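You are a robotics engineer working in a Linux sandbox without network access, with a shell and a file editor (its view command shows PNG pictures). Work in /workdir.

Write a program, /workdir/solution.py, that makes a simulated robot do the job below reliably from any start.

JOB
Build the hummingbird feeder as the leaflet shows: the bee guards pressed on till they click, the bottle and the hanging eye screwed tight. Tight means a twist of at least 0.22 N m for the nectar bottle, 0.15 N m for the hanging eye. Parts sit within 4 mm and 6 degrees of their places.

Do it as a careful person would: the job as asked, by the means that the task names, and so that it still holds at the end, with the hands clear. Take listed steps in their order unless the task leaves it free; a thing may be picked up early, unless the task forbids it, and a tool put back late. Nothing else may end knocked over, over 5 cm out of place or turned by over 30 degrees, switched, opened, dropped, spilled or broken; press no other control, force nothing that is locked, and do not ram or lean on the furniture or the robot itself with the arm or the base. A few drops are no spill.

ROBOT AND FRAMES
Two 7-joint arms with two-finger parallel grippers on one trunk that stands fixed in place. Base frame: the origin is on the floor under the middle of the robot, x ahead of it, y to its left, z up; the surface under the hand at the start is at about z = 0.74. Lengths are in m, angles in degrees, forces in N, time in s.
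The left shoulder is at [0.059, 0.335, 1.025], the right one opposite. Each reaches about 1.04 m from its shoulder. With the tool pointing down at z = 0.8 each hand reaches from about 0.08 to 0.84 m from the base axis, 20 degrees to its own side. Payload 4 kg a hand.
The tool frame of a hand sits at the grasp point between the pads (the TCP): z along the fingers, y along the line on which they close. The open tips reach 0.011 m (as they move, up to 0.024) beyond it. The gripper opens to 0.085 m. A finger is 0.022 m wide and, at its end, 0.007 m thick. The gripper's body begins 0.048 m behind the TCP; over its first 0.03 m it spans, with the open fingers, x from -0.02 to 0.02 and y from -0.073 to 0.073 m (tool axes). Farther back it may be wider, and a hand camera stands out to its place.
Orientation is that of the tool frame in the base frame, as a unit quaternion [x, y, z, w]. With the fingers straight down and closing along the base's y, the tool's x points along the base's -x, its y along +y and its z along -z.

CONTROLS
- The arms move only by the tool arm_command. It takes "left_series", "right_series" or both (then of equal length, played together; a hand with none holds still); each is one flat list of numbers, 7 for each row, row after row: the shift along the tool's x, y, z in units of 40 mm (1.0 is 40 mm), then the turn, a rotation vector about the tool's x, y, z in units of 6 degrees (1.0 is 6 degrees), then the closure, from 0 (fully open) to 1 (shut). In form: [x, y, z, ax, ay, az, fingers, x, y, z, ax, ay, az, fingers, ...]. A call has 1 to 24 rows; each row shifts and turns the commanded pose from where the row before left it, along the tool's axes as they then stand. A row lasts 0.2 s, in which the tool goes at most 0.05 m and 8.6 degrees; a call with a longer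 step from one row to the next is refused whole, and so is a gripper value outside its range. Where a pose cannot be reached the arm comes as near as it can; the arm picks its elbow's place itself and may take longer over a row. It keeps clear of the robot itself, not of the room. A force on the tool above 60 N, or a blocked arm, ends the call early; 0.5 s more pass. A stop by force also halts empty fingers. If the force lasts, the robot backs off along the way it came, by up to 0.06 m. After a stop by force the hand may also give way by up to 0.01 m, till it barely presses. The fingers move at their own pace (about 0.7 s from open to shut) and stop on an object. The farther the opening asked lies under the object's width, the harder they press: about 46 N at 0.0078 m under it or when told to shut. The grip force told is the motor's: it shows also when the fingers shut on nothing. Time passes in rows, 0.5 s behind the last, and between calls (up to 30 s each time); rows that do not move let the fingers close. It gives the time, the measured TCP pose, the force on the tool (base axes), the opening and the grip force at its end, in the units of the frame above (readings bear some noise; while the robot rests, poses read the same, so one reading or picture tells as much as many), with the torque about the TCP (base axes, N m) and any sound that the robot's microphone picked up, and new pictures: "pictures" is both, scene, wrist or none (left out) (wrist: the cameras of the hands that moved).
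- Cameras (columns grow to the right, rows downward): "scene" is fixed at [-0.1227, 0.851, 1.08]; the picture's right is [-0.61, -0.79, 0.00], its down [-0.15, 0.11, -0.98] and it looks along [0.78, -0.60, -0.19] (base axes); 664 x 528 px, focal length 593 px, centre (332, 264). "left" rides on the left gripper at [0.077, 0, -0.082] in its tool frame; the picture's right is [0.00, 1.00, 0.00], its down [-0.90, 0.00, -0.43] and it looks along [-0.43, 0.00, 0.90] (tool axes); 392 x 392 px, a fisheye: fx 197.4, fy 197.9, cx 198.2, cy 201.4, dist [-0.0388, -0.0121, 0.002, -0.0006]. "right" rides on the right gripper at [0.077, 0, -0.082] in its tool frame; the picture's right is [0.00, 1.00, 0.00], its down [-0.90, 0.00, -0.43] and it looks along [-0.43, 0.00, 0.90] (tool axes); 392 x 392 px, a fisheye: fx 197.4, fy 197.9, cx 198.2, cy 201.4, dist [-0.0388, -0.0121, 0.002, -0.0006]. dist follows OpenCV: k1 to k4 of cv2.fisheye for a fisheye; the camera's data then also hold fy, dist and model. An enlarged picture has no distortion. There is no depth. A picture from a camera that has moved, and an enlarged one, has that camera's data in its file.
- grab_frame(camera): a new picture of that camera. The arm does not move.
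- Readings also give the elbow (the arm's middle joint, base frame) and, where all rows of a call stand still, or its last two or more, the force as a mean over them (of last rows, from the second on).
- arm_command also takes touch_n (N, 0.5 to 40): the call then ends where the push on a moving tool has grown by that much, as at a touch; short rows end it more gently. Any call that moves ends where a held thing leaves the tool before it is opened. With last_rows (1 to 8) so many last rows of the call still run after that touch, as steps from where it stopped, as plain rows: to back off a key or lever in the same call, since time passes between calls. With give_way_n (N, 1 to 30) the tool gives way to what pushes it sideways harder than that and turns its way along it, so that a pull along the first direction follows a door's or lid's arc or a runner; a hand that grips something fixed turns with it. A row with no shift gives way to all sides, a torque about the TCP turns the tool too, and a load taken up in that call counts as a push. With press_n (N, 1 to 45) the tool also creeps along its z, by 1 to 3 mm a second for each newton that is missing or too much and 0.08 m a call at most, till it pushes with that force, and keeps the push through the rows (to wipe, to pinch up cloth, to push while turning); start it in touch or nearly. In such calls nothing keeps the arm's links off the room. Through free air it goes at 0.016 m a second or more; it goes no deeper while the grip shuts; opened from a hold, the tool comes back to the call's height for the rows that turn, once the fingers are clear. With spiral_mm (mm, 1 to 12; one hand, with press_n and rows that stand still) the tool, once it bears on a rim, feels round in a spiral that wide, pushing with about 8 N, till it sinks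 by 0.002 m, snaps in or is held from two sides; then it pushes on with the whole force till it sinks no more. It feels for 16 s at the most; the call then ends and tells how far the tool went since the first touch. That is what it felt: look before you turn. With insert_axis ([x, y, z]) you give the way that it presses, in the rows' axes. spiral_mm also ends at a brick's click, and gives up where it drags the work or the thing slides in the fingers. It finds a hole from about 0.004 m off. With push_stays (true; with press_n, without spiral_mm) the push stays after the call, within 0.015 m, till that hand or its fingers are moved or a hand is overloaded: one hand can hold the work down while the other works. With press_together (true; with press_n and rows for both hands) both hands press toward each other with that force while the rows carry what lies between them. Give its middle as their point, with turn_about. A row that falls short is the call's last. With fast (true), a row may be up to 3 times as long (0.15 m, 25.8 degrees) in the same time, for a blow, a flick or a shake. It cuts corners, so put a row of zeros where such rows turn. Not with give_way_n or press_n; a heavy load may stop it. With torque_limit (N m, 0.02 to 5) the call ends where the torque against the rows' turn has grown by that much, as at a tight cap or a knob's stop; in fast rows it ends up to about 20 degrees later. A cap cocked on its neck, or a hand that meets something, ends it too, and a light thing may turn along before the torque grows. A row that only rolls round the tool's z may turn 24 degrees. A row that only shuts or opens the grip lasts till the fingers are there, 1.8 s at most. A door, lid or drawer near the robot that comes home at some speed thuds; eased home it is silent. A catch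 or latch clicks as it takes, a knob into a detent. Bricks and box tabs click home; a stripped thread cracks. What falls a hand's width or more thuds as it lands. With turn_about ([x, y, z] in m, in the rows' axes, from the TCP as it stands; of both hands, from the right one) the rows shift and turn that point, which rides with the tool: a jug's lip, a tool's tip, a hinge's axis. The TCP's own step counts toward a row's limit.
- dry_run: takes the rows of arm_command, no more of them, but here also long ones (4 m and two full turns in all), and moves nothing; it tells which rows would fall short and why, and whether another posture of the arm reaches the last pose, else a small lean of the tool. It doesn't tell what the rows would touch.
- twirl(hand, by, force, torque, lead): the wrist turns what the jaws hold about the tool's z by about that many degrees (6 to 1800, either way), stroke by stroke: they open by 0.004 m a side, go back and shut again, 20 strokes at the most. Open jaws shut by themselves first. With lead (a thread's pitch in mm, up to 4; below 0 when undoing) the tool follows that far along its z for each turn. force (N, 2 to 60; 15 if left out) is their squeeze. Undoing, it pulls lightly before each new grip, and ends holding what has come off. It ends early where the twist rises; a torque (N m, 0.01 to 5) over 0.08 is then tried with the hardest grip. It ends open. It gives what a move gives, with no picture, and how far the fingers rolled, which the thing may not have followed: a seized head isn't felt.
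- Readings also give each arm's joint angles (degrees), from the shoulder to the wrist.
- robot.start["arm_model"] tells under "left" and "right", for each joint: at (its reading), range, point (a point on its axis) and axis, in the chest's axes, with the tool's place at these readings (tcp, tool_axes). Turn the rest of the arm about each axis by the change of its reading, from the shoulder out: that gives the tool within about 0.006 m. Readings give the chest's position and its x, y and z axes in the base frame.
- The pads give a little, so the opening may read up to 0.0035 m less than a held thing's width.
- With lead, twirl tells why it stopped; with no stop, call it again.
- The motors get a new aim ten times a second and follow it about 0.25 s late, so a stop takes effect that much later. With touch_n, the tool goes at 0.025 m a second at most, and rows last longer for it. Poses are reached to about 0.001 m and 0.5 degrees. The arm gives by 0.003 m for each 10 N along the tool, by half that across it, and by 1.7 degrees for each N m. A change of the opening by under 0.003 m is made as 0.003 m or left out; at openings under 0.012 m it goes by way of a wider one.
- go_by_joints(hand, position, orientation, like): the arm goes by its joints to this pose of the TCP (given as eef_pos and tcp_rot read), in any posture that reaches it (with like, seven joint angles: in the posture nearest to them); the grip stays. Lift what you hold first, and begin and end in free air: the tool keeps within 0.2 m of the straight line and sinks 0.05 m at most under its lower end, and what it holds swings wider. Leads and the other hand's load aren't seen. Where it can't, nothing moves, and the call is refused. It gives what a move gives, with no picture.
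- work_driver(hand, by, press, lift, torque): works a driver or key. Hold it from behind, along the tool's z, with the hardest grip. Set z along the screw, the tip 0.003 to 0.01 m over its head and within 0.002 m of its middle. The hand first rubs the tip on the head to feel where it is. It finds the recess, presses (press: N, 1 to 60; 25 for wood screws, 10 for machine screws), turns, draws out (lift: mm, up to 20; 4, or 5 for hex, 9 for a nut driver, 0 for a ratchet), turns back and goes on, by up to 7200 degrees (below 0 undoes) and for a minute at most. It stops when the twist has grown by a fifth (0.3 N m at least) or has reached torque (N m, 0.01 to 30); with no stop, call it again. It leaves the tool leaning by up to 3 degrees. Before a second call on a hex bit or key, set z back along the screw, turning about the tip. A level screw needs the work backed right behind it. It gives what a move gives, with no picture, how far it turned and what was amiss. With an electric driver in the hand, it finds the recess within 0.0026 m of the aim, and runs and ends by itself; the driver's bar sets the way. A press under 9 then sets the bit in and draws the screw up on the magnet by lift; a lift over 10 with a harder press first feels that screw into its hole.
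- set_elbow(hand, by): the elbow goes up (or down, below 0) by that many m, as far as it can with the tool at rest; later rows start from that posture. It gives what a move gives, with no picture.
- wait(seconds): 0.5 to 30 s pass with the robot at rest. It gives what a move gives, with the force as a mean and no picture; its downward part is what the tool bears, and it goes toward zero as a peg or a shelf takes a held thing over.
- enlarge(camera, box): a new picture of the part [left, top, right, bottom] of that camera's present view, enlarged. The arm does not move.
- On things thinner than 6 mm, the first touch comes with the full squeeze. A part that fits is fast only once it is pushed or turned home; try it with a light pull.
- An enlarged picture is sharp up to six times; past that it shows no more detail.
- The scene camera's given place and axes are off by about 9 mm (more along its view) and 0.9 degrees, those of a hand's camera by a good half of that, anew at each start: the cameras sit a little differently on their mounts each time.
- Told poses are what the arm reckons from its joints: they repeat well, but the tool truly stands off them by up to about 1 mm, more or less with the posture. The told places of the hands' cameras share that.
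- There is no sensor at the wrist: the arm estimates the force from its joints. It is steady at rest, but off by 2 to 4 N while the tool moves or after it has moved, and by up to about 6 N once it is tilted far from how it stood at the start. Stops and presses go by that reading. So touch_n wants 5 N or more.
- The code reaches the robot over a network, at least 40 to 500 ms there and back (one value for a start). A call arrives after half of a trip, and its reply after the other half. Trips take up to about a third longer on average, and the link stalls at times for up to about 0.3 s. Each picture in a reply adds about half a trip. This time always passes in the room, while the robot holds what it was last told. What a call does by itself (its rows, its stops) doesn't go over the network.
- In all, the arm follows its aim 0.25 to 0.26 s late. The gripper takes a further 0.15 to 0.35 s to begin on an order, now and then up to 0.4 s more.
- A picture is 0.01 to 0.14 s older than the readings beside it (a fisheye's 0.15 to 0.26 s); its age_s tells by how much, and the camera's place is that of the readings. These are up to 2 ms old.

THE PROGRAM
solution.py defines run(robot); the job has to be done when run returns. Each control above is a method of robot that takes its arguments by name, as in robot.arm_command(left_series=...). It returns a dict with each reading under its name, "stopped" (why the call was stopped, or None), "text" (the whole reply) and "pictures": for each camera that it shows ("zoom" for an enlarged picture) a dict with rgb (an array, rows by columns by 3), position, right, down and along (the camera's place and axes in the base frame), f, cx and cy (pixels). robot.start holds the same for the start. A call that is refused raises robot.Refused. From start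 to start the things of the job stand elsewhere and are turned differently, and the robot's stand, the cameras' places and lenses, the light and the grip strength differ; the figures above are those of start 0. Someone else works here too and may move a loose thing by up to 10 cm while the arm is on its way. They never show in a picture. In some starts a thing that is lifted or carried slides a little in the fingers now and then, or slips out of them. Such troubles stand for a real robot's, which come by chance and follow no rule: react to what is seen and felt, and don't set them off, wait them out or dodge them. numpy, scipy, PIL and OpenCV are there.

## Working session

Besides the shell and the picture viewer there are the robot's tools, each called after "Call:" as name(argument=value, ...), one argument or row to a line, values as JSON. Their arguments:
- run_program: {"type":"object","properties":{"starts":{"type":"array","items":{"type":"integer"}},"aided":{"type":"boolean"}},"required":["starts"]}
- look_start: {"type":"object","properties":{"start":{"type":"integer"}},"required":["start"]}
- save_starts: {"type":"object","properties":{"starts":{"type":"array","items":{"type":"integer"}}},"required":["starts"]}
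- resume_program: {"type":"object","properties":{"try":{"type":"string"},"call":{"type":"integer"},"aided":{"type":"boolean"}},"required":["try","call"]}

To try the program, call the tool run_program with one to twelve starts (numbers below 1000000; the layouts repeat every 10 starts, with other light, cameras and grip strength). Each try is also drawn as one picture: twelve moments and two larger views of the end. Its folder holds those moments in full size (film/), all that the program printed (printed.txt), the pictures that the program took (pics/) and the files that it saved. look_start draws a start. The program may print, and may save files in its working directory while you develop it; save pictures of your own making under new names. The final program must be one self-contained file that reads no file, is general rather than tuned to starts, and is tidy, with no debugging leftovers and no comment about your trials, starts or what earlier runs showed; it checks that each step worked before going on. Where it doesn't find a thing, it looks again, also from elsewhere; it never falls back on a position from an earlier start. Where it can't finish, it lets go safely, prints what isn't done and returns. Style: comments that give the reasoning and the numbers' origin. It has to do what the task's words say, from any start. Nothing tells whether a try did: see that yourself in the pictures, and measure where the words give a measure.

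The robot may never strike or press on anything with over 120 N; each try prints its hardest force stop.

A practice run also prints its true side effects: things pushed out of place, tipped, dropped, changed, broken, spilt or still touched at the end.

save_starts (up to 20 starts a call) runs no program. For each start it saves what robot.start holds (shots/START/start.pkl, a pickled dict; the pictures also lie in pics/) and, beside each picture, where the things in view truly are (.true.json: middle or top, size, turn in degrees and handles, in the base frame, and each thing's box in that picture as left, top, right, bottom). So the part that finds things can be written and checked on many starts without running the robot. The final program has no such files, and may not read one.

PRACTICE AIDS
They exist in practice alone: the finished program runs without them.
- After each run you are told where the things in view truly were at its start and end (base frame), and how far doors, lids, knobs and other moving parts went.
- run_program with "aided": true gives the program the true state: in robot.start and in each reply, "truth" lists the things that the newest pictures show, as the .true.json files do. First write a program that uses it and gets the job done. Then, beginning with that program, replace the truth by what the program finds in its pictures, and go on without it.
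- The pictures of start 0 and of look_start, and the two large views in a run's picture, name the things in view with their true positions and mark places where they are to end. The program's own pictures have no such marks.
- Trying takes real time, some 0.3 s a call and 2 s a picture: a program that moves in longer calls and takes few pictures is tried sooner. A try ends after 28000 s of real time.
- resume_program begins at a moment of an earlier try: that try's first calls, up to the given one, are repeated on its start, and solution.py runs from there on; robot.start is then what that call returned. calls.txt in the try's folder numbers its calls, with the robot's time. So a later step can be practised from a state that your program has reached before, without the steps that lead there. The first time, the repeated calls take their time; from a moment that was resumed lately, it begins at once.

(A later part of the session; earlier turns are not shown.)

```bash
cd /workdir; cat src/4_room*
```

```text
# ------------------------------------------------------ parts on the table

@dataclass(frozen=True)
class Grip:
    """One way to hold a part, in mm."""
    at: float           # height on the part's axis at which the pads bear
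    depth: float        # how far under that point their lowest corner goes
    width: float        # the opening on the part
    wide: float         # the opening that goes round it
    tight: float        # the opening asked to hold it; None if that has to be felt
    aside: float = 0    # a ring is taken by its wall, this far from its axis
    first: float = 0    # the camera stands at this angle to the part's x ...
    step: float = 15    # ... plus a multiple of this
    tilts: tuple = (28, 36, 20, 10, 0)   # best first: at 28 the camera looks straight down on the part's place
    banks: tuple = (0,)   # the hand may lean this far sideways round a lying part, to reach farther
    give: float = 4     # the opening may read this much under the width, as the pads or the part give
    gauged: bool = False   # the depth has to be exact, so it is measured from a touch of the table


@dataclass(frozen=True)
class Fitting:
    """How a part goes on the feeder, in mm; the heights are those of its foot over the table."""
    spigot: Shape       # what it goes over
    top: float          # the top of that
    entered: float      # under this height it has gone over it, and does not stand on its rim
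    seat: float
    clear: float        # it is measured at this height ...
    short: float        # ... and this far short of its place, so that the camera sees both
    release: float      # the opening that lets go of it without touching its neighbours
    pace: float = 4     # it is lowered by this much a row; a narrow hole wants time to centre it


@dataclass(eq=False)
class Kind:
    name: str
    shape: Shape
    colour: str         # the patch of colour by which it is found
    count: int
    leans: tuple        # the leans at which it comes to rest, the likeliest first
    fitting: Fitting = None
    upright: Grip = None
    lying: tuple = ()     # best first
    inverted: Grip = None   # for a part that lies on its head
    anchor: Grip = None   # holds the whole feeder by it, from the side
    carry: Grip = None    # takes the place of the upright grip for a move across the table
    fill: float = 0.7     # at least this share of its outline shows its colour
    sag: float = 0        # its lowest point may sink by this much if it slides in the fingers

    def face(self, pose):
        """What can be seen of it clearly from above at that pose."""
        if self.shape is EYE and abs((pose.p[2] - TABLE) / MM - self.fitting.seat) < 5:
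            return CROWN
        return CAP if self.shape is BOTTLE and pose.lean < 20 else self.shape


# Hollow plastic and rubber are squeezed by 2 to 3 mm, solid parts as hard as the hand can.
BASE_KIND = Kind('feeder base', BASE, 'red', 1, (0,), anchor=Grip(46, 5, 26, 34, 20, tilts=(20, 10, 28, 36)))
RING_KIND = Kind('perch ring', RING, 'green', 1, (0,), Fitting(POSTS, 30, 12, 8, 62, 0, 20),
                 Grip(8, 5, 7.6, 22, 0, 97.8, 18, 36, (0, 10, 20, 28)), fill=0.25, sag=0.045)
# Taken by its wall the gasket stays round. The fingers have to get under the middle of that wall, or they
# ride up on it, and yet leave 2 mm of it free to go over the neck when the inner one lands there.
GASKET_KIND = Kind('gasket', GASKET, 'black', 1, (0,), Fitting(NECK, 50, 56, 30, 64, 30, 23),
                   Grip(6, 4, 10.5, 20, 4.5, 13.9, tilts=(0,), gauged=True),
                   carry=Grip(6, 4, 39.8, 50, 17, tilts=(0,), give=23))
FLOWER_KIND = Kind('flower', FLOWER, 'white', 5, (0, 180, 60), Fitting(POST, 54, 34, 30, 63, 22, 38),
                   Grip(12, 8, 31, 45, 28, 0, 18, 36), (Grip(12, 8, 31, 45, 28),), Grip(4.5, 4.5, 19.2, 33, 16))
GUARD_KIND = Kind('bee guard', GUARD, 'yellow', 5, (0, 90, 180, 155), Fitting(POST, 54, 48.5, 44.5, 63, 22, 25, 2.5),
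                  Grip(9, 6.3, 15.2, 30, 0), (Grip(9, 6.5, 15.2, 30, 0),), Grip(6, 6, 15.2, 30, 0),
                  anchor=Grip(6.2, 4.2, 15.2, 28, 0, tilts=(70, 60)))
BOTTLE_KIND = Kind('nectar bottle', BOTTLE, 'clear', 1, (90, 0), Fitting(NECK, 50, 46, 36, 70, 50, 72),
                   Grip(100, 10, 58, 78, 0, tilts=(0,)),
                   (Grip(80, 17, 58, 80, 0), Grip(80, 9, 58, 74, 0, banks=(0, 20, -20))),
                   anchor=Grip(48, 4.4, 58, 78, 0, tilts=(80, 70, 60)), sag=0.016)
MOAT_KIND = Kind('ant moat', MOAT, 'red', 1, (0, 180, 85), Fitting(STUD, 181, 155, 151, 190, 40, 70),
                 Grip(15, 10, 53, 70, 50), (Grip(13, 10, 53, 70, 50),), Grip(10, 8, 52, 70, 49))
EYE_KIND = Kind('hanging eye', EYE, 'yellow', 1, (105, 0), Fitting(STUD, 181, 177, 171, 190, 20, 42, 2.5),
                Grip(28, 10, 5.2, 24, 0, 0, 90, 180, (0,)),
                (Grip(28, 5.4, 29.9, 48, 26), Grip(4.6, 2, 21.2, 29, 0, banks=(22, -22))))
KINDS = [BOTTLE_KIND, BASE_KIND, RING_KIND, MOAT_KIND, EYE_KIND, GUARD_KIND, FLOWER_KIND, GASKET_KIND]


@dataclass(eq=False)
class Part:
    kind: Kind
    pose: Pose
    sharpness: float = 0   # pixels per metre in the picture that gave its pose
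    seat: Pose = None      # its pose on the base, once it is there
    wound: float = 0       # how far it has been screwed on
    done: bool = False     # checked, and clicked or tight if it has to be

    @property
    def middle(self):
        return self.pose(self.kind.shape.middle)

    @property
    def points(self):
        return self.pose(self.kind.shape.corners)

    @property
    def floor(self):
        return self.points[:, 2].min()

    @property
    def upright(self):
        """Whether it is taken as a standing part. The ring is, however it hangs."""
        return self.pose.lean < 20 or self.kind is RING_KIND

    def mask(self, view, margin=0.0):
        """Where it shows in that view, with a margin round it."""
        grow = 1 + int(margin * view.scale(self.middle)) if margin else 0
        return view.paint(self.kind.shape.pieces, self.pose, grow) > 0

    def whole(self, view):
        return view.sees(view.project(self.points)).all()


def hollow(view, pose):
    """Whether a guard at that pose shows the hole in its foot, which is half as bright as its closed top."""
    middle, rim = (np.median(pick(view.smooth[..., 1], view.project(pose(lathe([(r, 14.5)]))))) for r in (2, 5.5))
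    return middle < 0.7 * rim


def identify(view, kind, pixel, floor, reach, best=Fit(None)):
    """Fits that kind of part round that pixel, in whichever of its resting poses suits best."""
    shape = kind.shape
    for lean in kind.leans:
        if best.support > 0.75:
            break
        guess = shape.resting(view.meet(pixel, shape.resting(UP, floor, lean)(shape.middle)[2]), floor, lean)
        found = fit(view, kind.face(guess), guess, reach, range(0, 360, 15) if lean % 180 else shape.turns)
        if shape is GUARD and lean == 0 and hollow(view, found.pose):
            continue
        # An unlikelier pose has to be clearly better, the more so the fewer pixels there are to tell by.
        if found.support > best.support + 0.04 + 3 / (shape.radius * view.scale(guess.p)):
            best = found
    return shape is RING and hanging(view, view.meet(pixel, TABLE), best) or best


def hanging(view, place, flat):
    """The fit of a ring that hangs askew, if that is clearly better than the given fit of a level one."""
    if flat.support < 0.75:   # a level ring does better than this in 98 of 100 pictures
        found = fit_askew(view, place)
        if found.support > max(flat.support + 0.1, 0.45) and found.pose.lean > 4:
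            return found
    return None


class Room:
    """The table as the cameras saw it: its top, the leaflet and the parts."""
    CELL, CORNER, CELLS = 0.0025, np.array([0.25, -0.7]), np.array([380, 660])

    def __init__(self):
        self.forget()

    def forget(self):
        self.parts = []
        self.wood = np.zeros(self.CELLS // 4, bool)
        self.paper = np.zeros(self.CELLS // 4, bool)
        self.top = np.zeros(self.CELLS, np.uint8)
        self.fixed = np.full(self.CELLS, TABLE, np.float32)

    def loose(self, kind=None):
        return [part for part in self.parts if part.seat is None and kind in (None, part.kind)]

    def mounted(self, *kinds):
        return [part for part in self.parts if part.seat is not None and part.kind in kinds]

    def wants(self, kind):
        return sum(part.done for part in self.mounted(kind)) < kind.count

    def misses(self, kind):
        return sum(part.kind is kind for part in self.parts) < kind.count

    def off_feeder(self, points):
        """How far the nearest of the points lies outside the feeder as it now is."""
        if not self.mounted(BASE_KIND):
            return np.inf
        rim = RING_RADIUS if self.mounted(RING_KIND) else BASE_RADIUS
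        return np.linalg.norm((points - self.one(BASE_KIND).pose.p) * FLAT, axis=-1).min() - rim

    def one(self, kind):
        """The best-seen part of that kind, if there is any."""
        found = [part for part in self.parts if part.kind is kind]
        return max(found, key=lambda part: (part.seat is not None, part.sharpness), default=None)

    def cells(self, points):
        index = np.clip(((points[..., :2] - self.CORNER) / self.CELL).astype(int), 0, self.CELLS - 1)
        return index[..., 0], index[..., 1]

    def grid(self, every):
        """The middles of squares that many cells wide, on the table."""
        xs, ys = (self.CORNER[k] + self.CELL * every * (np.arange(self.CELLS[k] // every) + 0.5) for k in (0, 1))
        return np.stack(np.meshgrid(xs, ys, [TABLE], indexing='ij'), axis=-1)[:, :, 0]

    def chart(self, view):
        """Adds a view from high up to the map of the table top and the leaflet."""
        pixels = view.project(self.grid(4))
        seen = view.sees(pixels)
        self.wood |= seen & (pick(view.tint('wood'), pixels) > 0.5)
        self.paper |= seen & (pick(view.tint('white'), pixels) > 0.85) & (pick(view.smooth[..., 1], pixels) > 100)
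        solid = cv2.morphologyEx(self.wood.astype(np.uint8), cv2.MORPH_OPEN, np.ones((5, 5), np.uint8))
        top = np.zeros_like(solid)
        if solid.any():
            cv2.fillConvexPoly(top, cv2.convexHull(cv2.findNonZero(solid)), 1)
        # The leaflet is the one white thing wider than 19 cm that has table in front of it, as the floor has not.
        # It is 0.26 m high and leans back at 60 to 65 degrees.
        paper = cv2.morphologyEx(np.uint8(self.paper & ~self.wood), cv2.MORPH_CLOSE, np.ones((3, 3), np.uint8))
        paper &= top & (np.cumsum(top, axis=0) > 15)
        paper = np.maximum.accumulate(cv2.morphologyEx(paper, cv2.MORPH_OPEN, np.ones((3, 19), np.uint8)), axis=0)
        height = np.minimum(2.2 * 4 * self.CELL * np.cumsum(paper, axis=0), 0.28)
        self.fixed = (TABLE + np.kron(height, np.ones((4, 4)))).astype(np.float32)
        self.top = np.kron(top, np.ones((4, 4), np.uint8))

    def relief(self, margin, parts):
        """Height of the leaflet and of these parts over each cell, spread sideways by the margin."""
        heights = self.fixed.copy()
        solids = [part.pose(solid) for part in parts for solid in part.kind.shape.pieces]
        for solid in sorted(solids, key=lambda corners: corners[:, 2].max()):
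            hull = cv2.convexHull(((solid[:, 1::-1] - self.CORNER[::-1]) / self.CELL * 8 - 4).astype(np.int32))
            cv2.fillConvexPoly(heights, hull, float(solid[:, 2].max()) + 2 * MM, shift=3)
        width = 2 * int(round(margin / self.CELL)) + 1
        return cv2.dilate(heights, cv2.getStructuringElement(cv2.MORPH_ELLIPSE, (width, width)))

    def headroom(self, relief, points):
        """How far the points stay above the relief."""
        return float((points[:, 2] - relief[self.cells(points)]).min())

    def others(self, *parts):
        return [part for part in self.parts if part not in parts]

    def move_base(self, pose):
        self.one(BASE_KIND).pose = pose
        for part in self.parts:
            if part.seat is not None:
                part.pose = pose @ part.seat

    def shift_in_ring(self, pose):
        """Notes the base's own pose within its ring, which has 2 mm of play each way and is free to turn."""
        ring = self.one(RING_KIND)
        ring.seat = pose.inverse() @ ring.pose
        self.move_base(pose)

    def marks(self, bare):
        """What shows the base's own place and turn: that shape, or the guards once they hide most of its posts."""
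        return GUARDS if len(self.mounted(GUARD_KIND)) > 2 else bare

    def notice(self, view):
        """Brings the list of loose parts up to date from that view."""
        wood = view.tint('wood') > 0.5
        bare = wood & (view.tint('black') < 0)
        for part in self.loose():
            if view.scale(part.middle) > 600 and part.whole(view) and bare[part.mask(view, 0.006)].mean() > 0.96:
                self.parts.remove(part)   # it is no longer where it was
        for colour in dict.fromkeys(kind.colour for kind in KINDS):
            for patch in view.patches(colour):
                if self.explains(view, patch, colour):
                    continue
                self.add(view, self.recognise(view, patch, colour, wood))
                # Parts that touch show as one patch, so what the known ones leave of it is tried by itself.
                rest = patch.copy()
                for part in self.around(view, patch, colour):
                    rest &= ~part.mask(view, 0.001)
                for piece in split(rest) if rest.sum() < 0.9 * patch.sum() else ():
                    self.add(view, self.recognise(view, piece, colour, wood))

    def around(self, view, patch, colour):
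        """The known parts near the patch that can show its colour. Gloss looks clear, and the bottle has all colours."""
        pixel = centre_of(patch)
        return [part for part in self.parts
                if (colour in part.kind.shape.solids or colour == 'clear' or part.kind is BOTTLE_KIND)
                and np.linalg.norm(view.project(part.middle) - pixel) < 2 * part.kind.shape.radius * view.scale(part.middle)]

    def explains(self, view, patch, colour):
        """Whether a known part covers the patch, and another look at it would tell nothing new."""
        for part in self.around(view, patch, colour):
            sharper = part.kind.colour == colour and view.scale(part.middle) > 1.4 * part.sharpness and part.whole(view)
            # Seen aslant, a standing bottle could be mistaken for a lying one.
            settled = part.seat is not None or (part.kind is BOTTLE_KIND and part.upright)
            if (settled or not sharper) and part.mask(view, 0.003)[patch].mean() > 0.85:
                return True
        return False

    def recognise(self, view, patch, colour, wood):
        """The part that shows as that patch, if any."""
        hull = cv2.convexHull(cv2.findNonZero(patch.astype(np.uint8)))
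        filled = cv2.fillConvexPoly(np.zeros(patch.shape, np.uint8), hull, 1)
        pixel = centre_of(filled)
        place = view.meet(pixel, TABLE + 0.01)
        scale = view.scale(place)
        # Wood round the patch tells a part from its picture on the leaflet and from things on the floor.
        border = (cv2.dilate(filled, np.ones((11, 11), np.uint8)) > filled) & (view.hidden == 0)
        if not border.any() or wood[border].mean() < 0.25 or self.fixed[self.cells(place)] > 0.8:
            return None
        best, best_score = None, 0.33
        for kind in KINDS:
            # Under 14 pixels across, a guard cannot be told from the eye's nut.
            if kind.colour != colour or 2 * kind.shape.radius * scale < 14 or scale < 280:
                continue
            nominal = view.paint(kind.shape.pieces, kind.shape.resting(place, TABLE, kind.leans[0])).sum()
            if not 0.4 < filled.sum() / max(nominal, 1) < 2.6:
                continue
            found = identify(view, kind, pixel, TABLE, 0.3 * kind.shape.radius + 0.002)
            if found.pose and view.sees(view.project(found.pose(kind.shape.corners))).mean() > 0.7:
                covered = view.paint(kind.shape.pieces, found.pose, 1)[patch].mean()
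                shown = (view.tint(colour) > 0.35) & (view.hidden == 0)
                coloured = shown[view.paint(kind.shape.solids[colour], found.pose) > 0].mean()
                if kind.face(found.pose) is CAP:   # from above, only the stud tells it from a glossy moat
                    stud = view.paint(BOTTLE.solids['yellow'], found.pose, 2) > 0
                    coloured *= (view.tint('yellow')[stud] > 0.5).any()
                score = found.support * covered ** 2 * min(1, coloured / kind.fill) ** 2
                if score > best_score:
                    best, best_score = Part(kind, found.pose, scale), score
        return best

    def add(self, view, new):
        """Enters a sighting, as the part that was known at that place if there is one."""
        if new is None or len(self.mounted(new.kind)) == new.kind.count:
            return
        if new.kind not in (RING_KIND, BOTTLE_KIND) and self.off_feeder(new.points) < 0.003:
            return   # it may lie at any angle there, so it is looked for as a stray
        for part in self.parts:
            if part.kind is new.kind and apart(part.middle, new.middle) < max(0.012, 0.6 * new.kind.shape.radius):
                better = new.sharpness > 0.7 * part.sharpness or apart(part.middle, new.middle) > 0.008
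                if better and part.seat is None:
                    part.pose, part.sharpness = new.pose, new.sharpness
                return
        # A piece of a part can pass for a smaller one, as the eye's nut does for a guard.
        for part in self.loose():
            small, large = sorted((part, new), key=lambda one: one.kind.shape.radius)
            if part.kind.colour == new.kind.colour and pick(large.mask(view), view.project(small.middle)):
                if small is new:
                    return
                self.parts.remove(part)
        self.parts.append(new)

    def stray(self, view, kind):
        """The pixel at which that kind's colour shows over the table, where no known part explains it."""
        shape, middle = kind.shape, view.meet(view.size / 2, TABLE + 0.01)
        scale = view.scale(middle)
        mask = np.any([np.zeros(view.hidden.shape, bool), *view.patches(kind.colour)], axis=0)
        for part in self.parts:
            if kind.colour in part.kind.shape.solids:
                mask &= ~part.mask(view, 0.0005)
        # Slivers under 2 mm are rims of known parts, and the ring's 7 mm bars may cut a patch in two.
        for operation, size in ((cv2.MORPH_OPEN, 0.002), (cv2.MORPH_CLOSE, 0.008)):
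            mask = cv2.morphologyEx(np.uint8(mask), operation, np.ones((int(size * scale) | 1,) * 2, np.uint8))
        least = 0.2 * view.paint(shape.pieces, shape.resting(middle, TABLE, kind.leans[0])).sum()
        for patch in sorted(split(mask), key=np.sum, reverse=True):
            pixel, radius = cv2.minEnclosingCircle(cv2.findNonZero(np.uint8(patch)))
            # The floor beyond the table's edge can look white or black, but it runs out of the picture.
            if not least < patch.sum() == patch[2:-2, 2:-2].sum() or radius > 2.5 * shape.radius * scale:
                continue
            cell = self.cells(view.meet(np.array(pixel), TABLE + 0.01))
            if self.top[cell] and self.fixed[cell] < TABLE + MM:
                return np.array(pixel)
        return None
```

```bash
cd /workdir; cat src/5_arm*
```

```text
# -------------------------------------------------------------------- arms

class Link:
    """Passes calls to the robot and keeps its latest readings and the sounds heard."""

    def __init__(self, robot):
        self.robot, self.readings, self.sounds = robot, robot.start, ''

    def call(self, control, **arguments):
        try:
            reply = getattr(self.robot, control)(**arguments)
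        except self.robot.Refused as refusal:
            raise Trouble(f'{control} was refused: {refusal}') from None
        if 'clock' in reply:
            self.readings = reply
        self.sounds += ''.join(line for line in reply['text'].splitlines() if line.startswith('heard'))
        return reply


class Arm:
    """One arm with its hand and camera."""
    UPPER_ARM, FOREARM, HAND = 0.4208, 0.3144, 0.3095   # between the joints of robot.start['arm_model']
    FULL_OPENING = 0.0855

    def __init__(self, link, name):
        self.link, self.name = link, name
        self.side = 1 if name == 'left' else -1
        self.shoulder = np.array([0.059, 0.335 * self.side, 1.025])
        self.goal = self.pose        # rows are steps from the commanded pose, so it is reckoned along
        self.asked = self.FULL_OPENING
        self.load = self.hold = None   # the part in the fingers, and its pose in the tool's frame
        self.grasp = None              # how the fingers are set round a part, until they are clear of it again
        self.mount, self.gains = np.zeros(6), np.ones(3)   # corrections of the camera's place and colours
        self.fisheye = View(link.readings['pictures'][name], self.pose, self.opening, self.mount)

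    def read(self, name):
        return np.array(self.link.readings[f'{self.name}_{name}'], float)

    @property
    def pose(self):
        return Pose(self.read('eef_pos'), Rotation.from_quat(self.read('tcp_rot')).as_matrix())

    @property
    def opening(self):
        return float(self.read('opening'))

    @property
    def wrist(self):
        """The angle of the last joint."""
        return self.read('joint angles')[6]

    @property
    def roll_over(self):
        """The forearm's roll. Past a quarter turn, the last joint is far from where posture() expects it."""
        return self.read('joint angles')[4]

    def holds(self, grip):
        """Whether the fingers press on something as wide as that grip."""
        return self.read('finger_force') > 4 and -grip.give < self.opening / MM - grip.width < 3

    def carries(self, kind):
        return self.load is not None and self.load.kind is kind

    def cloud(self):
        """Points on the hand and on its load, in the tool's frame."""
        points = hand_points(round(max(self.opening, self.asked) / MM))
        return np.vstack([points, self.hold(self.load.kind.shape.corners)]) if self.load else points

    def heading(self, point):
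        return azimuth(point - self.shoulder)

    def posture(self, pose):
        """With the elbow up: the wrist's place and its three joint angles, counted as on the left arm."""
        wrist = pose.p - self.HAND * pose.axis
        span = np.linalg.norm(wrist - self.shoulder)
        bend = np.arccos(min(1, max(-1, (self.FOREARM ** 2 + span ** 2 - self.UPPER_ARM ** 2)
                                    / (2 * self.FOREARM * span))))
        pitch = np.degrees(np.arccos((wrist[2] - self.shoulder[2]) / span) + bend)
        M = spin((0, -pitch, 0)) @ spin(-UP * self.heading(wrist)) @ pose.R * [-1, -1, 1]
        j6 = np.copysign(np.degrees(np.arccos(min(1, max(-1, M[2, 2])))), M[0, 2])
        # In a straight wrist only the sum of joints 5 and 7 counts.
        j5 = np.degrees(np.arctan(M[1, 2] / (M[0, 2] or 1e-9))) * min(1, abs(j6) / 20)
        twist = np.degrees(np.arctan2(M[1, 0] - M[0, 1], M[0, 0] + M[1, 1]))
        return wrist, j5, j6, nearest(twist - j5, 0)

    def strain(self, *poses):
        """0 if all poses are easy, 1 at the edge of what the arm can do, infinite beyond it."""
        ease = 1
        for pose in poses:
            wrist, j5, j6, j7 = self.posture(pose)
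            span = np.linalg.norm(wrist - self.shoulder)
            # The arm is straight at 0.735 m, joints 6 and 7 end at 117 and 175, and the trunk has to be cleared.
            ease = min(ease, (0.722 - span) / 0.08, (span - 0.3) / 0.06, (110 - abs(j6)) / 25,
                       (160 - max(abs(j7), abs(j5 + j7))) / 70,
                       (np.hypot(*wrist[:2]) - 0.29) / 0.06, (self.side * wrist[1] + 0.25) / 0.1)
            if ease < 0:
                return np.inf
        return 1 - ease

    def between(self, start, end):
        """Poses a row apart from start to end, rolling the way that the wrist can go."""
        ends = []
        for pose in (start, end):
            wrist, j5, _, j7 = self.posture(pose)
            lean = swing(-UP, pose.axis)
            roll = nearest(azimuth((spin(-lean) @ pose.R)[:, 0]), self.heading(wrist) - j5 - j7)
            ends.append(np.array([*pose.p, *lean[:2], roll]))
        change = ends[1] - ends[0]
        count = int(max(np.linalg.norm(change[:3]) / 0.042, np.linalg.norm(change[3:]) / 7.5)) + 1
        return [Pose(x[:3], spin((x[3], x[4], 0)) @ aim(x[5])) for x in np.linspace(*ends, count + 1)]

    def rows(self, poses, step=0.048, turn=8.4):
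        """The rows, each a shift and a turn, that lead from the commanded pose through these."""
        rows = []
        for start, end in zip([self.goal, *poses], poses):
            move = start.inverse() @ end
            vector = turn_of(move.R)
            count = int(max(np.linalg.norm(move.p) / step, np.linalg.norm(vector) / turn)) + 1
            rows += [np.append(spin(-vector * k / count) @ move.p, vector) / count for k in range(count)]
        return rows

    def series(self, rows):
        closure = 1 - self.asked / self.FULL_OPENING
        units = [0.04] * 3 + [6] * 3
        return {f'{self.name}_series': [round(float(x), 6) for row in rows for x in (*(row / units), closure)]}

    def reaches(self, poses):
        """Whether the arm, from its present posture, can follow these poses."""
        every = len(poses) // 22 + 1
        rows = self.rows(poses[::-every][::-1], 4, 360)
        return 'fall short' not in self.link.call('dry_run', **self.series(rows))['text']

    def play(self, rows, **options):
        """Plays the rows, and tells whether the touch asked for ended them."""
        for first in range(0, len(rows), 24):
            start, some = self.goal, rows[first:first + 24]
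            reply = self.link.call('arm_command', **self.series(some), **options)
            for row in some:
                self.goal = self.goal @ Pose(row[:3], spin(row[3:]))
            if reply['stopped'] and "on the row's line" in reply['stopped']:
                line = self.goal.p - start.p
                self.goal = Pose(start.p + line * (line @ (self.pose.p - start.p)) / (line @ line), self.goal.R)
                return True
            if reply['stopped'] or 'out of reach' in reply['text']:
                self.goal = self.pose
                raise Trouble(reply['stopped'] or f'the {self.name} hand fell short')
        return False

    def glide(self, *poses, step=0.048):
        """Moves through free air. The next move makes up for the error that friction leaves in this one."""
        self.play(self.rows(poses, step) + [np.zeros(6)])
        arrived = self.goal.near(self.pose, 0.008, 4)
        if not arrived:
            self.relax()
        self.goal = self.pose
        if not arrived:
            raise Trouble(f'the {self.name} hand was held up')

    def feel(self, end, slack, step=0.0049):
        """Goes to the pose until it touches something, and tells whether it came within the slack of it.

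        The force estimate is off by up to 4 N on the move, so a touch that comes too early is tried twice.
        """
        line = end.p - self.goal.p
        for _ in range(2):
            self.play(self.rows([end], step), touch_n=6)
            if (end.p - self.pose.p) @ line < slack * np.linalg.norm(line):
                return True
        return False

    def push(self, shift):
        """Shifts the commanded pose; against something firm the arm gives, by about 1 mm for 1.4 N."""
        self.play(self.rows([self.goal + shift]))

    def relax(self):
        """Takes all force off the tool, so that it does not jump when the fingers open."""
        self.play(self.rows([self.pose]))

    def roll(self, by, advance, rate=23):
        """Turns about the tool's z, by so much a row at the most, and advances along it meanwhile."""
        count = int(abs(by) / rate) + 1
        self.play([np.array([0, 0, advance, 0, 0, by]) / count] * count)

    def grip(self, opening):
        self.asked = opening
        self.play([np.zeros(6)])

    def pinch(self):
        """Shuts the fingers step by step until they press on something. Under 12 mm they make no small steps."""
        while self.asked > 0 and self.read('finger_force') < 15:
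            self.grip(self.asked - 0.004 if self.asked > 0.016 else 0)

    def jump(self, pose):
        """Goes to the pose by the joints, into the posture with the elbow up.

        A forearm that has rolled over comes back in stages, as the hand swings out by 0.27 m on the way.
        """
        wrist, j5, j6, j7 = self.posture(pose)
        final = [-self.side * self.heading(wrist), 15, 0, 95, self.side * j5, j6, self.side * j7]
        stages = np.linspace(self.read('joint angles'), final, 5)[1:-1] if abs(self.roll_over) > 60 else []
        for stop, angles in [(self.tool_at(angles), angles) for angles in stages] + [(pose, final)]:
            stop += UP * max(0, pose.p[2] - stop.p[2])
            reply = self.link.call('go_by_joints', hand=self.name, like=[float(x) for x in angles],
                                   position=stop.p.tolist(), orientation=Rotation.from_matrix(stop.R).as_quat().tolist())
            self.goal = self.pose if reply['stopped'] else stop
            if reply['stopped']:
                raise Trouble(reply['stopped'])

    def tool_at(self, angles):
        """The tool's pose at these joint angles."""
        model = {name: np.array(value) for name, value in self.link.robot.start['arm_model'][self.name].items()}
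        pose = Pose(model['tcp'], model['tool_axes'].T)
        for k in reversed(range(7)):
            pose = pose.turned(model['axis'][k] * (angles[k] - model['at'][k]), model['point'][k])
        return pose + self.shoulder * UP   # the chest stands upright, level with the shoulders

    def viewpoint(self, point, side, tilt, distance):
        """The tool's pose from which the camera looks straight at the point."""
        R = aim(side, tilt)
        return Pose(point - R @ (np.array([0.077, 0, -0.082]) + distance * np.array([-0.43, 0, 0.9])), R)

    def picture(self, box=None):
        """A new view from this hand: the whole fisheye picture, or that box of it enlarged."""
        if box is None:
            picture = self.link.call('grab_frame', camera=self.name)['pictures'][self.name]
        else:
            picture = self.link.call('enlarge', camera=self.name, box=[int(x) for x in box])['pictures']['zoom']
        return View(picture, self.pose, self.opening, self.mount, self.gains)

    def look(self, point, radius):
        """A view of that ball, enlarged if it lies within 50 degrees of the lens's axis."""
        self.fisheye.mount(self.mount)
        point = (self.fisheye.tool @ self.pose.inverse())(point)
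        pixel, half = self.fisheye.project(point), max(radius * self.fisheye.scale(point), 28)
        if np.linalg.norm(pixel - self.fisheye.middle) + 1.2 * half > 170:
            return self.picture()
        return self.picture(np.rint([*(pixel - half), *(pixel + half)]))
```

```bash
cd /workdir; cat src/6_plan*
```

```text
# ---------------------------------------------------------------- planning

HOVER = 0.06   # from this far over a grasp, the camera sees the part between the open fingers
LIFT = 0.036   # so high, the feeder passes over a flower that stands on its edge
FAR_TILTS = (32, 45, 55)   # leaning out so far, a hand reaches the back of the table


@dataclass
class Grasp:
    arm: Arm
    part: Part
    grip: Grip
    tool: Pose
    cost: float
    style: tuple = ()    # grasps of one style differ only by a turn about the part's axis
    goal: Pose = None    # where the part goes from there ...
    seat: Pose = None    # ... and, if that is on the feeder, the same in the base's frame

    @cached_property
    def hold(self):
        return self.tool.inverse() @ self.part.pose

    @property
    def tilt(self):
        return round(float(np.degrees(np.arctan2(self.tool.R[2, 0], -self.tool.R[2, 2]))))


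def pads_at(contact, side, tilt, depth, width):
    """The tool's pose that centres the pads on the contact point, with their lowest corner so far under it."""
    R, slope, sign = aim(side, tilt), np.tan(np.radians(max(abs(tilt), 0.01))), np.copysign(1, tilt)
    # At the height of the contact a pad, 22 mm wide, reaches this far behind and ahead of its corner.
    behind = depth * slope
    ahead = min(depth / slope, 0.022 * np.hypot(1, slope) - behind)
    corner = contact - UP * depth - level(side) * sign * (ahead - behind) / 2
    return Pose(corner + R @ [0.011 * sign, 0, -fingertip(width)], R)


def reach(tilt):
    """How far from its shoulder a hand works at ease on the table: 0.66 m, and more as its fingers tilt outward."""
    return 0.66 + Arm.HAND * np.sin(np.radians(tilt))


def withdrawn(tool, kind):
    """Where the fingers are clear of that kind of part: straight up, or back along themselves if they lie flat."""
    return tool + (UP * 0.04 if tool.lean > 140 else -tool.axis * (0.035 + kind.shape.radius / 2))


class Planner:
    """Chooses grasps, places and ways that the arms can reach and that keep clear of everything."""

    def __init__(self, room, fitter, helper):
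        self.room, self.fitter, self.helper = room, fitter, helper   # the fitter is the arm that mounts the parts
        self.random, self.doubt = np.random.default_rng(0), 0
        self.detour = 0.4   # the cost of any grasp but the one that the hand hovers over
        self.home = None    # where the feeder belongs, while it is set aside

    def whim(self):
        """A random cost that grows with each failure, so that the next try goes about it differently."""
        return min(0.3 * self.doubt, 1.2) * self.random.random()

    def crowding(self, *parts):
        """A function that tells the cost of how near the hand comes to things other than these parts."""
        tiers = [(cost, self.room.relief(margin, self.room.others(*parts)))
                 for margin, cost in ((0.012, 0), (0.005, 0.25), (0.0025, 1))]

        def cost(opening, *tools):
            points = np.vstack([tool(hand_points(opening)) for tool in tools])
            return next((cost for cost, relief in tiers if self.room.headroom(relief, points) > 0), np.inf)
        return cost

    def route(self, arm, end):
        """Poses that lead straight up, in an arch over everything on the way, and straight down to the end."""
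        poses, cloud = arm.between(arm.goal, end), arm.cloud()
        relief = self.room.relief(0.028, self.room.others(arm.load))   # over half the step between the poses
        relief += (relief > TABLE + MM) * (arm.load.kind.sag if arm.load else 0)
        # The floor clears a lying bottle that was not seen. The bottle itself is kept low, as a fall would topple it.
        floor, smoothing = (0.012, 1) if arm.carries(BOTTLE_KIND) else (0.046, len(poses) ** 2)
        relief = np.maximum(relief, TABLE + floor)
        heights = np.array([pose.p[2] + max(0, 0.014 - self.room.headroom(relief, pose(cloud))) for pose in poses])
        for _ in range(smoothing):
            heights[1:-1] = np.maximum(heights[1:-1], (heights[:-2] + heights[2:]) / 2)
        poses = [Pose(pose.p * FLAT + UP * height, pose.R) for pose, height in zip(poses, heights)]
        return poses + [end] * int(heights[-1] > end.p[2] + MM)

    def raised(self, arm, pose):
        """The pose, raised as far as needed to keep the hand well clear."""
        relief = self.room.relief(0.03, self.room.others(arm.load))
        return pose + UP * max(0, 0.02 - self.room.headroom(relief, pose(arm.cloud())))

    def vantage(self, arm, point, distance):
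        """An easy pose from which to look down on the point."""
        poses = [self.raised(arm, arm.viewpoint(point, arm.heading(point) + side, tilt, distance))
                 for side in (0, -40, 40) for tilt in (25, 5, 45)]
        return min(poses, key=lambda pose: arm.strain(pose) + self.whim())

    def grasps(self, arm, part, more_tilts):
        lean = swing(UP, part.pose.axis) * part.upright   # the hand leans with a ring that hangs askew
        pose, floor = part.pose.turned(-lean, part.pose.p), part.floor
        if part.upright:
            grip = part.kind.carry if more_tilts and part.kind.carry else part.kind.upright
            grips, sides, tilts = [grip], pose.yaw + grip.first + np.arange(0, 360, grip.step), grip.tilts + more_tilts
        else:
            # The fingers close across the axis and lean so that they end up leaning as much the other way.
            grips, tilts = part.kind.lying if pose.lean < 130 else [part.kind.inverted], (45, 57, 35, 20, 0, -15, -30)
            sides = azimuth(pose.axis) + np.arange(0, 360, 180 if pose.lean < 170 else 30)
        for grip, (k, side), (rank, tilt) in product(grips, enumerate(sides), enumerate(tilts)):
            # A ring is taken by its left and right wall in turn, which keeps the perch's spokes out of the way.
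            contact = pose(UP * grip.at * MM) - (-1) ** k * grip.aside * MM * level(side - 90)
            square = pads_at(contact, side, tilt, min(grip.depth * MM, contact[2] - floor - 0.4 * MM), grip.width * MM)
            for bank in grip.banks:
                tool = square.turned(level(side) * bank, contact).turned(lean, pose.p)
                elsewhere = not arm.goal.near(tool + UP * HOVER, 0.02, 10)
                cost = (0.15 * rank + grips.index(grip) + abs(bank) / 5 + arm.strain(tool, tool + UP * (HOVER + 0.01))
                        + elsewhere * (self.detour + self.whim()))
                if cost < np.inf:
                    yield Grasp(arm, part, grip, tool, cost, (tilt, bank, k % 2, grip))

    def choose(self, arms, parts, onward, more_tilts=()):
        """The best grasp of one of these parts, counting the cost of the best goal that onward() gives for it."""
        options = [grasp for arm in arms for part in parts for grasp in self.grasps(arm, part, more_tilts)]
        crowding = {part: self.crowding(part) for part in parts}
        own = {part: self.room.relief(0.003, [part]) for part in parts}
        best, ahead = None, {}
        for grasp in sorted(options, key=lambda grasp: grasp.cost):
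            if best and grasp.cost > best.cost:
                break
            points = hand_points(grasp.grip.wide)
            if self.room.headroom(own[grasp.part], grasp.tool(points[points[:, 2] < -0.047])) < 0:
                continue
            grasp.cost += crowding[grasp.part](grasp.grip.wide, grasp.tool)
            style = (grasp.arm, grasp.style)
            if grasp.cost < np.inf and style not in ahead:
                ahead[style] = onward(grasp, crowding[grasp.part], best.cost - grasp.cost if best else np.inf)
            grasp.cost += ahead.get(style, 0)
            if grasp.cost < (best.cost if best else np.inf):
                best = grasp
        return best if best and onward(best, crowding[best.part]) < np.inf else None

    def next_move(self, parts):
        """Takes one of the parts to the feeder, or else to where that can be done."""
        upright = [part for part in parts if part.upright]
        ranked = sorted(parts, key=lambda part: apart(part.middle, self.fitter.shoulder) + 0.3 * self.whim())
        return self.choose([self.fitter], upright, self.onto_feeder) or self.relocation(ranked)

    def relocation(self, parts, arms=None):
        """Takes the first of the parts that either hand can take to a free place."""
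        grasps = (self.choose(arms or [self.fitter, self.helper], [part], self.onto_table, FAR_TILTS) for part in parts)
        return next(filter(None, grasps), None)

    def clearance(self, parts):
        """The same, but by the fitter if it can: the helper would only put the part between the hands again."""
        return self.relocation(parts, [self.fitter]) or self.relocation(parts)

    def blockers(self, parts):
        """The loose parts that hem these in or, if they can be taken, that fill the space between the hands."""
        free = self.choose([self.fitter, self.helper], parts, lambda *_: 0, FAR_TILTS)
        places = np.array([[0.6, 0, 0]] if free else [part.middle for part in parts])
        gaps = {other: np.linalg.norm((other.points[:, None] - places) * FLAT, axis=-1).min()
                for other in self.room.loose() if other not in parts}
        return sorted((other for other in gaps if gaps[other] < 0.1), key=lambda other: gaps[other] + 0.05 * self.whim())

    def pluck(self, part):
        """Takes a part to a free place just as it lies, from any side that lets the fingers down to its middle."""
        wide = round(2 * part.kind.shape.radius / MM) + 14
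        if wide * MM > Arm.FULL_OPENING:
            return None
        grip, crowding = Grip(0, 0, wide - 6, wide, None, give=wide - 8), self.crowding(part)
        relief = np.maximum(self.room.relief(0.0025, self.room.others(part)) - 2 * MM, TABLE)
        points = np.vstack([hand_points(wide), hand_points(wide // 2)])
        for arm in (self.fitter, self.helper):
            options = []
            for side, tilt in product(range(0, 360, 15), (0, 15) + FAR_TILTS):
                tool = pads_at(part.middle, side, tilt, 0.008, wide / 2 * MM)
                rise = max(0, 0.5 * MM - self.room.headroom(relief, tool(points)))
                cost = rise / 0.002 + tilt / 40 + arm.strain(tool, tool + UP * (HOVER + 0.01)) + self.whim()
                if rise < 0.007 and cost < np.inf:
                    options.append(Grasp(arm, part, grip, tool + UP * rise, cost))
            for grasp in sorted(options, key=lambda grasp: grasp.cost)[:3]:
                if self.onto_table(grasp, crowding) < np.inf:
                    return grasp
        return None

    def refuge(self, tool, point):
        """The shortest shift that takes the feeder, lifted by the tool, to a free place 35 mm clear of the point."""
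        room, centre = self.room, self.room.one(BASE_KIND).pose.p
        heights, crowding = room.relief(0, room.loose()), self.crowding(*room.mounted(*KINDS))
        gap, lane, edge = (cv2.distanceTransform(np.uint8(mask), cv2.DIST_L2, 5) * room.CELL - RING_RADIUS
                           for mask in (heights < TABLE + MM, heights < TABLE + LIFT, room.top))
        places = room.grid(4).reshape(-1, 3)
        places = places[(gap[room.cells(places)] > 0.008) & (edge[room.cells(places)] > 0)]
        for place in sorted(places, key=lambda place: apart(place, centre)):
            end = tool + (place - centre) * FLAT
            if (apart(place, point) > RING_RADIUS + 0.035 and lane[room.cells(np.linspace(centre, place))].min() > 0
                    and self.fitter.strain(end, end + UP * LIFT) < 0.9 and crowding(85, end) == 0):
                return end.p - tool.p
        raise Trouble('there is no free place for the feeder')

    def in_place(self, parts):
        return self.choose([self.fitter], parts, lambda *_: 0)

    def berth(self, distance=0.64):
        """Where the feeder stands once it is drawn to within that distance of the fitter's shoulder."""
        place = self.room.one(BASE_KIND).pose.p if self.home is None else self.home
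        return place - level(self.fitter.heading(place)) * max(0, apart(place, self.fitter.shoulder) - distance)

    def off_berth(self, points):
        """How far the points lie outside the ring, where the feeder stands or is to stand."""
        places = np.linspace(self.room.one(BASE_KIND).pose.p, self.berth(), 4)
        return np.linalg.norm((points[:, None] - places) * FLAT, axis=-1).min(axis=1) - RING_RADIUS

    def intruders(self):
        """The parts that lie there. The bottle can be taken from one direction only, and wants room for a finger."""
        return [part for part in self.room.loose() if part.kind is not RING_KIND and part.floor < TABLE + 0.005
                and self.off_berth(part.points).min() < (0.03 if part.kind is BOTTLE_KIND else 0.01)]

    def free_seats(self, kind):
        """The places on the base that still want a part of that kind."""
        places = [POST_CIRCLE * level(72 * k) for k in range(5)] if kind.count == 5 else [np.zeros(3)]
        return [Pose(place + UP * kind.fitting.seat * MM) for place in places
                if all(apart(place, part.seat.p) > 0.02 for part in self.room.mounted(kind))]

    def onto_feeder(self, grasp, crowding, limit=np.inf):
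        """Gives the grasp its best seat, and tells the cost of that if it is under the limit."""
        arm, kind, base = grasp.arm, grasp.part.kind, self.room.one(BASE_KIND).pose
        fitting, best = kind.fitting, limit
        low = UP * (fitting.entered - 4 - fitting.seat) * MM
        high = UP * ((fitting.clear + 10 - fitting.seat) * MM + kind.sag)
        for place in self.free_seats(kind):
            # Spokes go in line with the posts, and a petal points outward; the other parts may face any way.
            for turn in range(0, 360, 72 if kind.shape.period == 72 else 15):
                seat = Pose(place.p, spin(UP * turn))
                tool = base @ seat @ grasp.hold.inverse()
                cost = arm.strain(tool + low, tool + high) + self.whim()
                if cost < best:
                    cost += crowding(fitting.release, tool + low)
                if cost < best:
                    best, grasp.seat, grasp.goal = cost, seat, base @ seat
        return best if best < limit else np.inf

    def spots(self, arm, part):
        """The best free places on the table for that part, each with its cost."""
        room, radius = self.room, np.linalg.norm(part.kind.shape.corners * FLAT, axis=1).max()
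        places = room.grid(12).reshape(-1, 3)
        gap, edge = (cv2.distanceTransform(np.uint8(mask), cv2.DIST_L2, 5)[room.cells(places)] * room.CELL - radius
                     for mask in (room.relief(0, room.others(part)) < TABLE + MM, room.top))
        from_fitter, from_helper, from_part = (np.linalg.norm((places - point) * FLAT, axis=1)
                                               for point in (self.fitter.shoulder, self.helper.shoulder, part.middle))
        good = ((gap > 0.015) & (edge > 0.04) & (self.off_berth(places) > radius + 0.04)
                & (from_part > 0.05 * (part.pose.lean < 20))
                & (from_fitter < reach(part.kind.upright.tilts[0] if part.pose.lean < 20 else 40)))
        tall = part.kind.shape.middle[2]   # a tall part is in the hand's way farther off, and rolls far if it falls
        cost = (np.abs(from_fitter - 0.56) / 0.25 + from_part / 0.6
                + (ramp(-gap, -0.06 - tall, -0.015) + ramp(-edge, -0.11 - tall, -0.04)) * (1 + 25 * tall))
        if arm is self.fitter:   # the little space that both hands reach is kept free for handing parts over
            cost += 0.5 * (from_helper < 0.7) + np.maximum(from_fitter - 0.62, 0) / 0.1
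        else:
            cost += np.maximum(from_helper - 0.62, 0) / 0.1
        spots = []
        for entry in sorted(zip(cost[good], places[good]), key=lambda entry: entry[0]):
            if len(spots) < 24 and all(apart(entry[1], place) > 0.045 for _, place in spots):
                spots.append(entry)
        return spots

    def righting(self, grip, pose, crowding):
        """The cost of standing a part up that lies at that pose. The helper would have to do it on the spot."""
        side, tilt = azimuth(-pose.axis), 45 if pose.lean < 95 else 57
        before = pads_at(pose(UP * grip.at * MM), side, tilt, grip.depth * MM, grip.width * MM)
        after = Pose(pose.p * FLAT + UP * TABLE, spin(swing(pose.axis, UP)) @ pose.R) @ pose.inverse() @ before
        for extra, arm, tools in ((0, self.fitter, [before]), (1, self.helper, [before, after])):
            cost = arm.strain(before + UP * HOVER, *tools)
            if cost < np.inf:
                return extra + cost + crowding(grip.wide, *tools)
        return np.inf

    def onto_table(self, grasp, crowding, limit=np.inf):
        """Gives the grasp a goal on the table from which the fitter can go on, and tells the cost of that."""
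        arm, part, best = grasp.arm, grasp.part, limit
        shape, axis = part.kind.shape, part.pose.axis
        lean = np.degrees(np.arctan2(-axis @ level(grasp.tool.yaw), axis[2]))
        lean = np.copysign(180, grasp.tilt) if abs(lean) > 170 else lean
        # A part on its head is righted in two goes. One that cannot be righted is laid so that it can be.
        ways = [(0, lean - np.copysign(85, lean) * (abs(lean) > 130))] + [(4, 0)] * int(20 < abs(lean) < 170)
        stances = []
        for (cost, turn), side in product(ways, range(0, 360, 20)):
            goal = shape.lying_as(aim(side, grasp.tilt - turn) @ grasp.hold.R, np.zeros(3), TABLE)
            tool = goal @ grasp.hold.inverse()
            # Where the fingertips end up lower than a small part, it is let go that little over the table.
            lift = max(0, TABLE + 0.0003 - tool(hand_points(grasp.grip.wide))[:, 2].min())
            if lift < 0.008:
                stances.append((cost + lift / 0.004, goal + UP * lift, tool + UP * lift))
        near = self.room.relief(0.01, self.room.others(part))
        for (place_cost, place), (way_cost, goal, tool) in product(self.spots(arm, part), stances):
            goal, tool, cost = goal + place * FLAT, tool + place * FLAT, place_cost + way_cost + self.whim()
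            if goal.lean < 20 and apart(place, self.fitter.shoulder) > reach(part.kind.upright.tilts[0]):
                continue
            if cost < best:
                cost += arm.strain(tool, tool + UP * HOVER, withdrawn(tool, part.kind))
            if cost < best and goal.lean > 20:
                cost += self.righting(part.kind.lying[0], goal, crowding)
            if cost < best:
                cost += crowding(grasp.grip.wide, tool, withdrawn(tool, part.kind))
            if cost < best and self.room.headroom(near, goal(shape.corners)) > -MM:
                best, grasp.seat, grasp.goal = cost, None, goal
        return best if best < limit else np.inf

    def anchor(self, arm, kind):
        """The best grasp of a mounted part of that kind by which to hold the whole feeder."""
        grip, centre, options = kind.anchor, self.room.one(BASE_KIND).pose.p, []
        for part in self.room.mounted(kind):
            contact, crowding = part.pose(UP * grip.at * MM), self.crowding(part)
            sides = [azimuth(centre - contact)] if kind.count > 1 else arm.heading(centre) + np.arange(-60, 61, 12)
            for side, (rank, tilt) in product(sides, enumerate(grip.tilts)):
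                tool = pads_at(contact, side, tilt, grip.depth * MM, grip.width * MM)
                tools = (tool, withdrawn(tool, kind))
                cost = (0.5 * rank + abs(nearest(side - arm.heading(centre), 0)) / 90 + arm.strain(*tools)
                        + crowding(grip.wide, *tools) + self.whim())
                options.append(Grasp(arm, part, grip, tool, cost))
        best = min(options, key=lambda grasp: grasp.cost)
        return best if best.cost < np.inf else None
```

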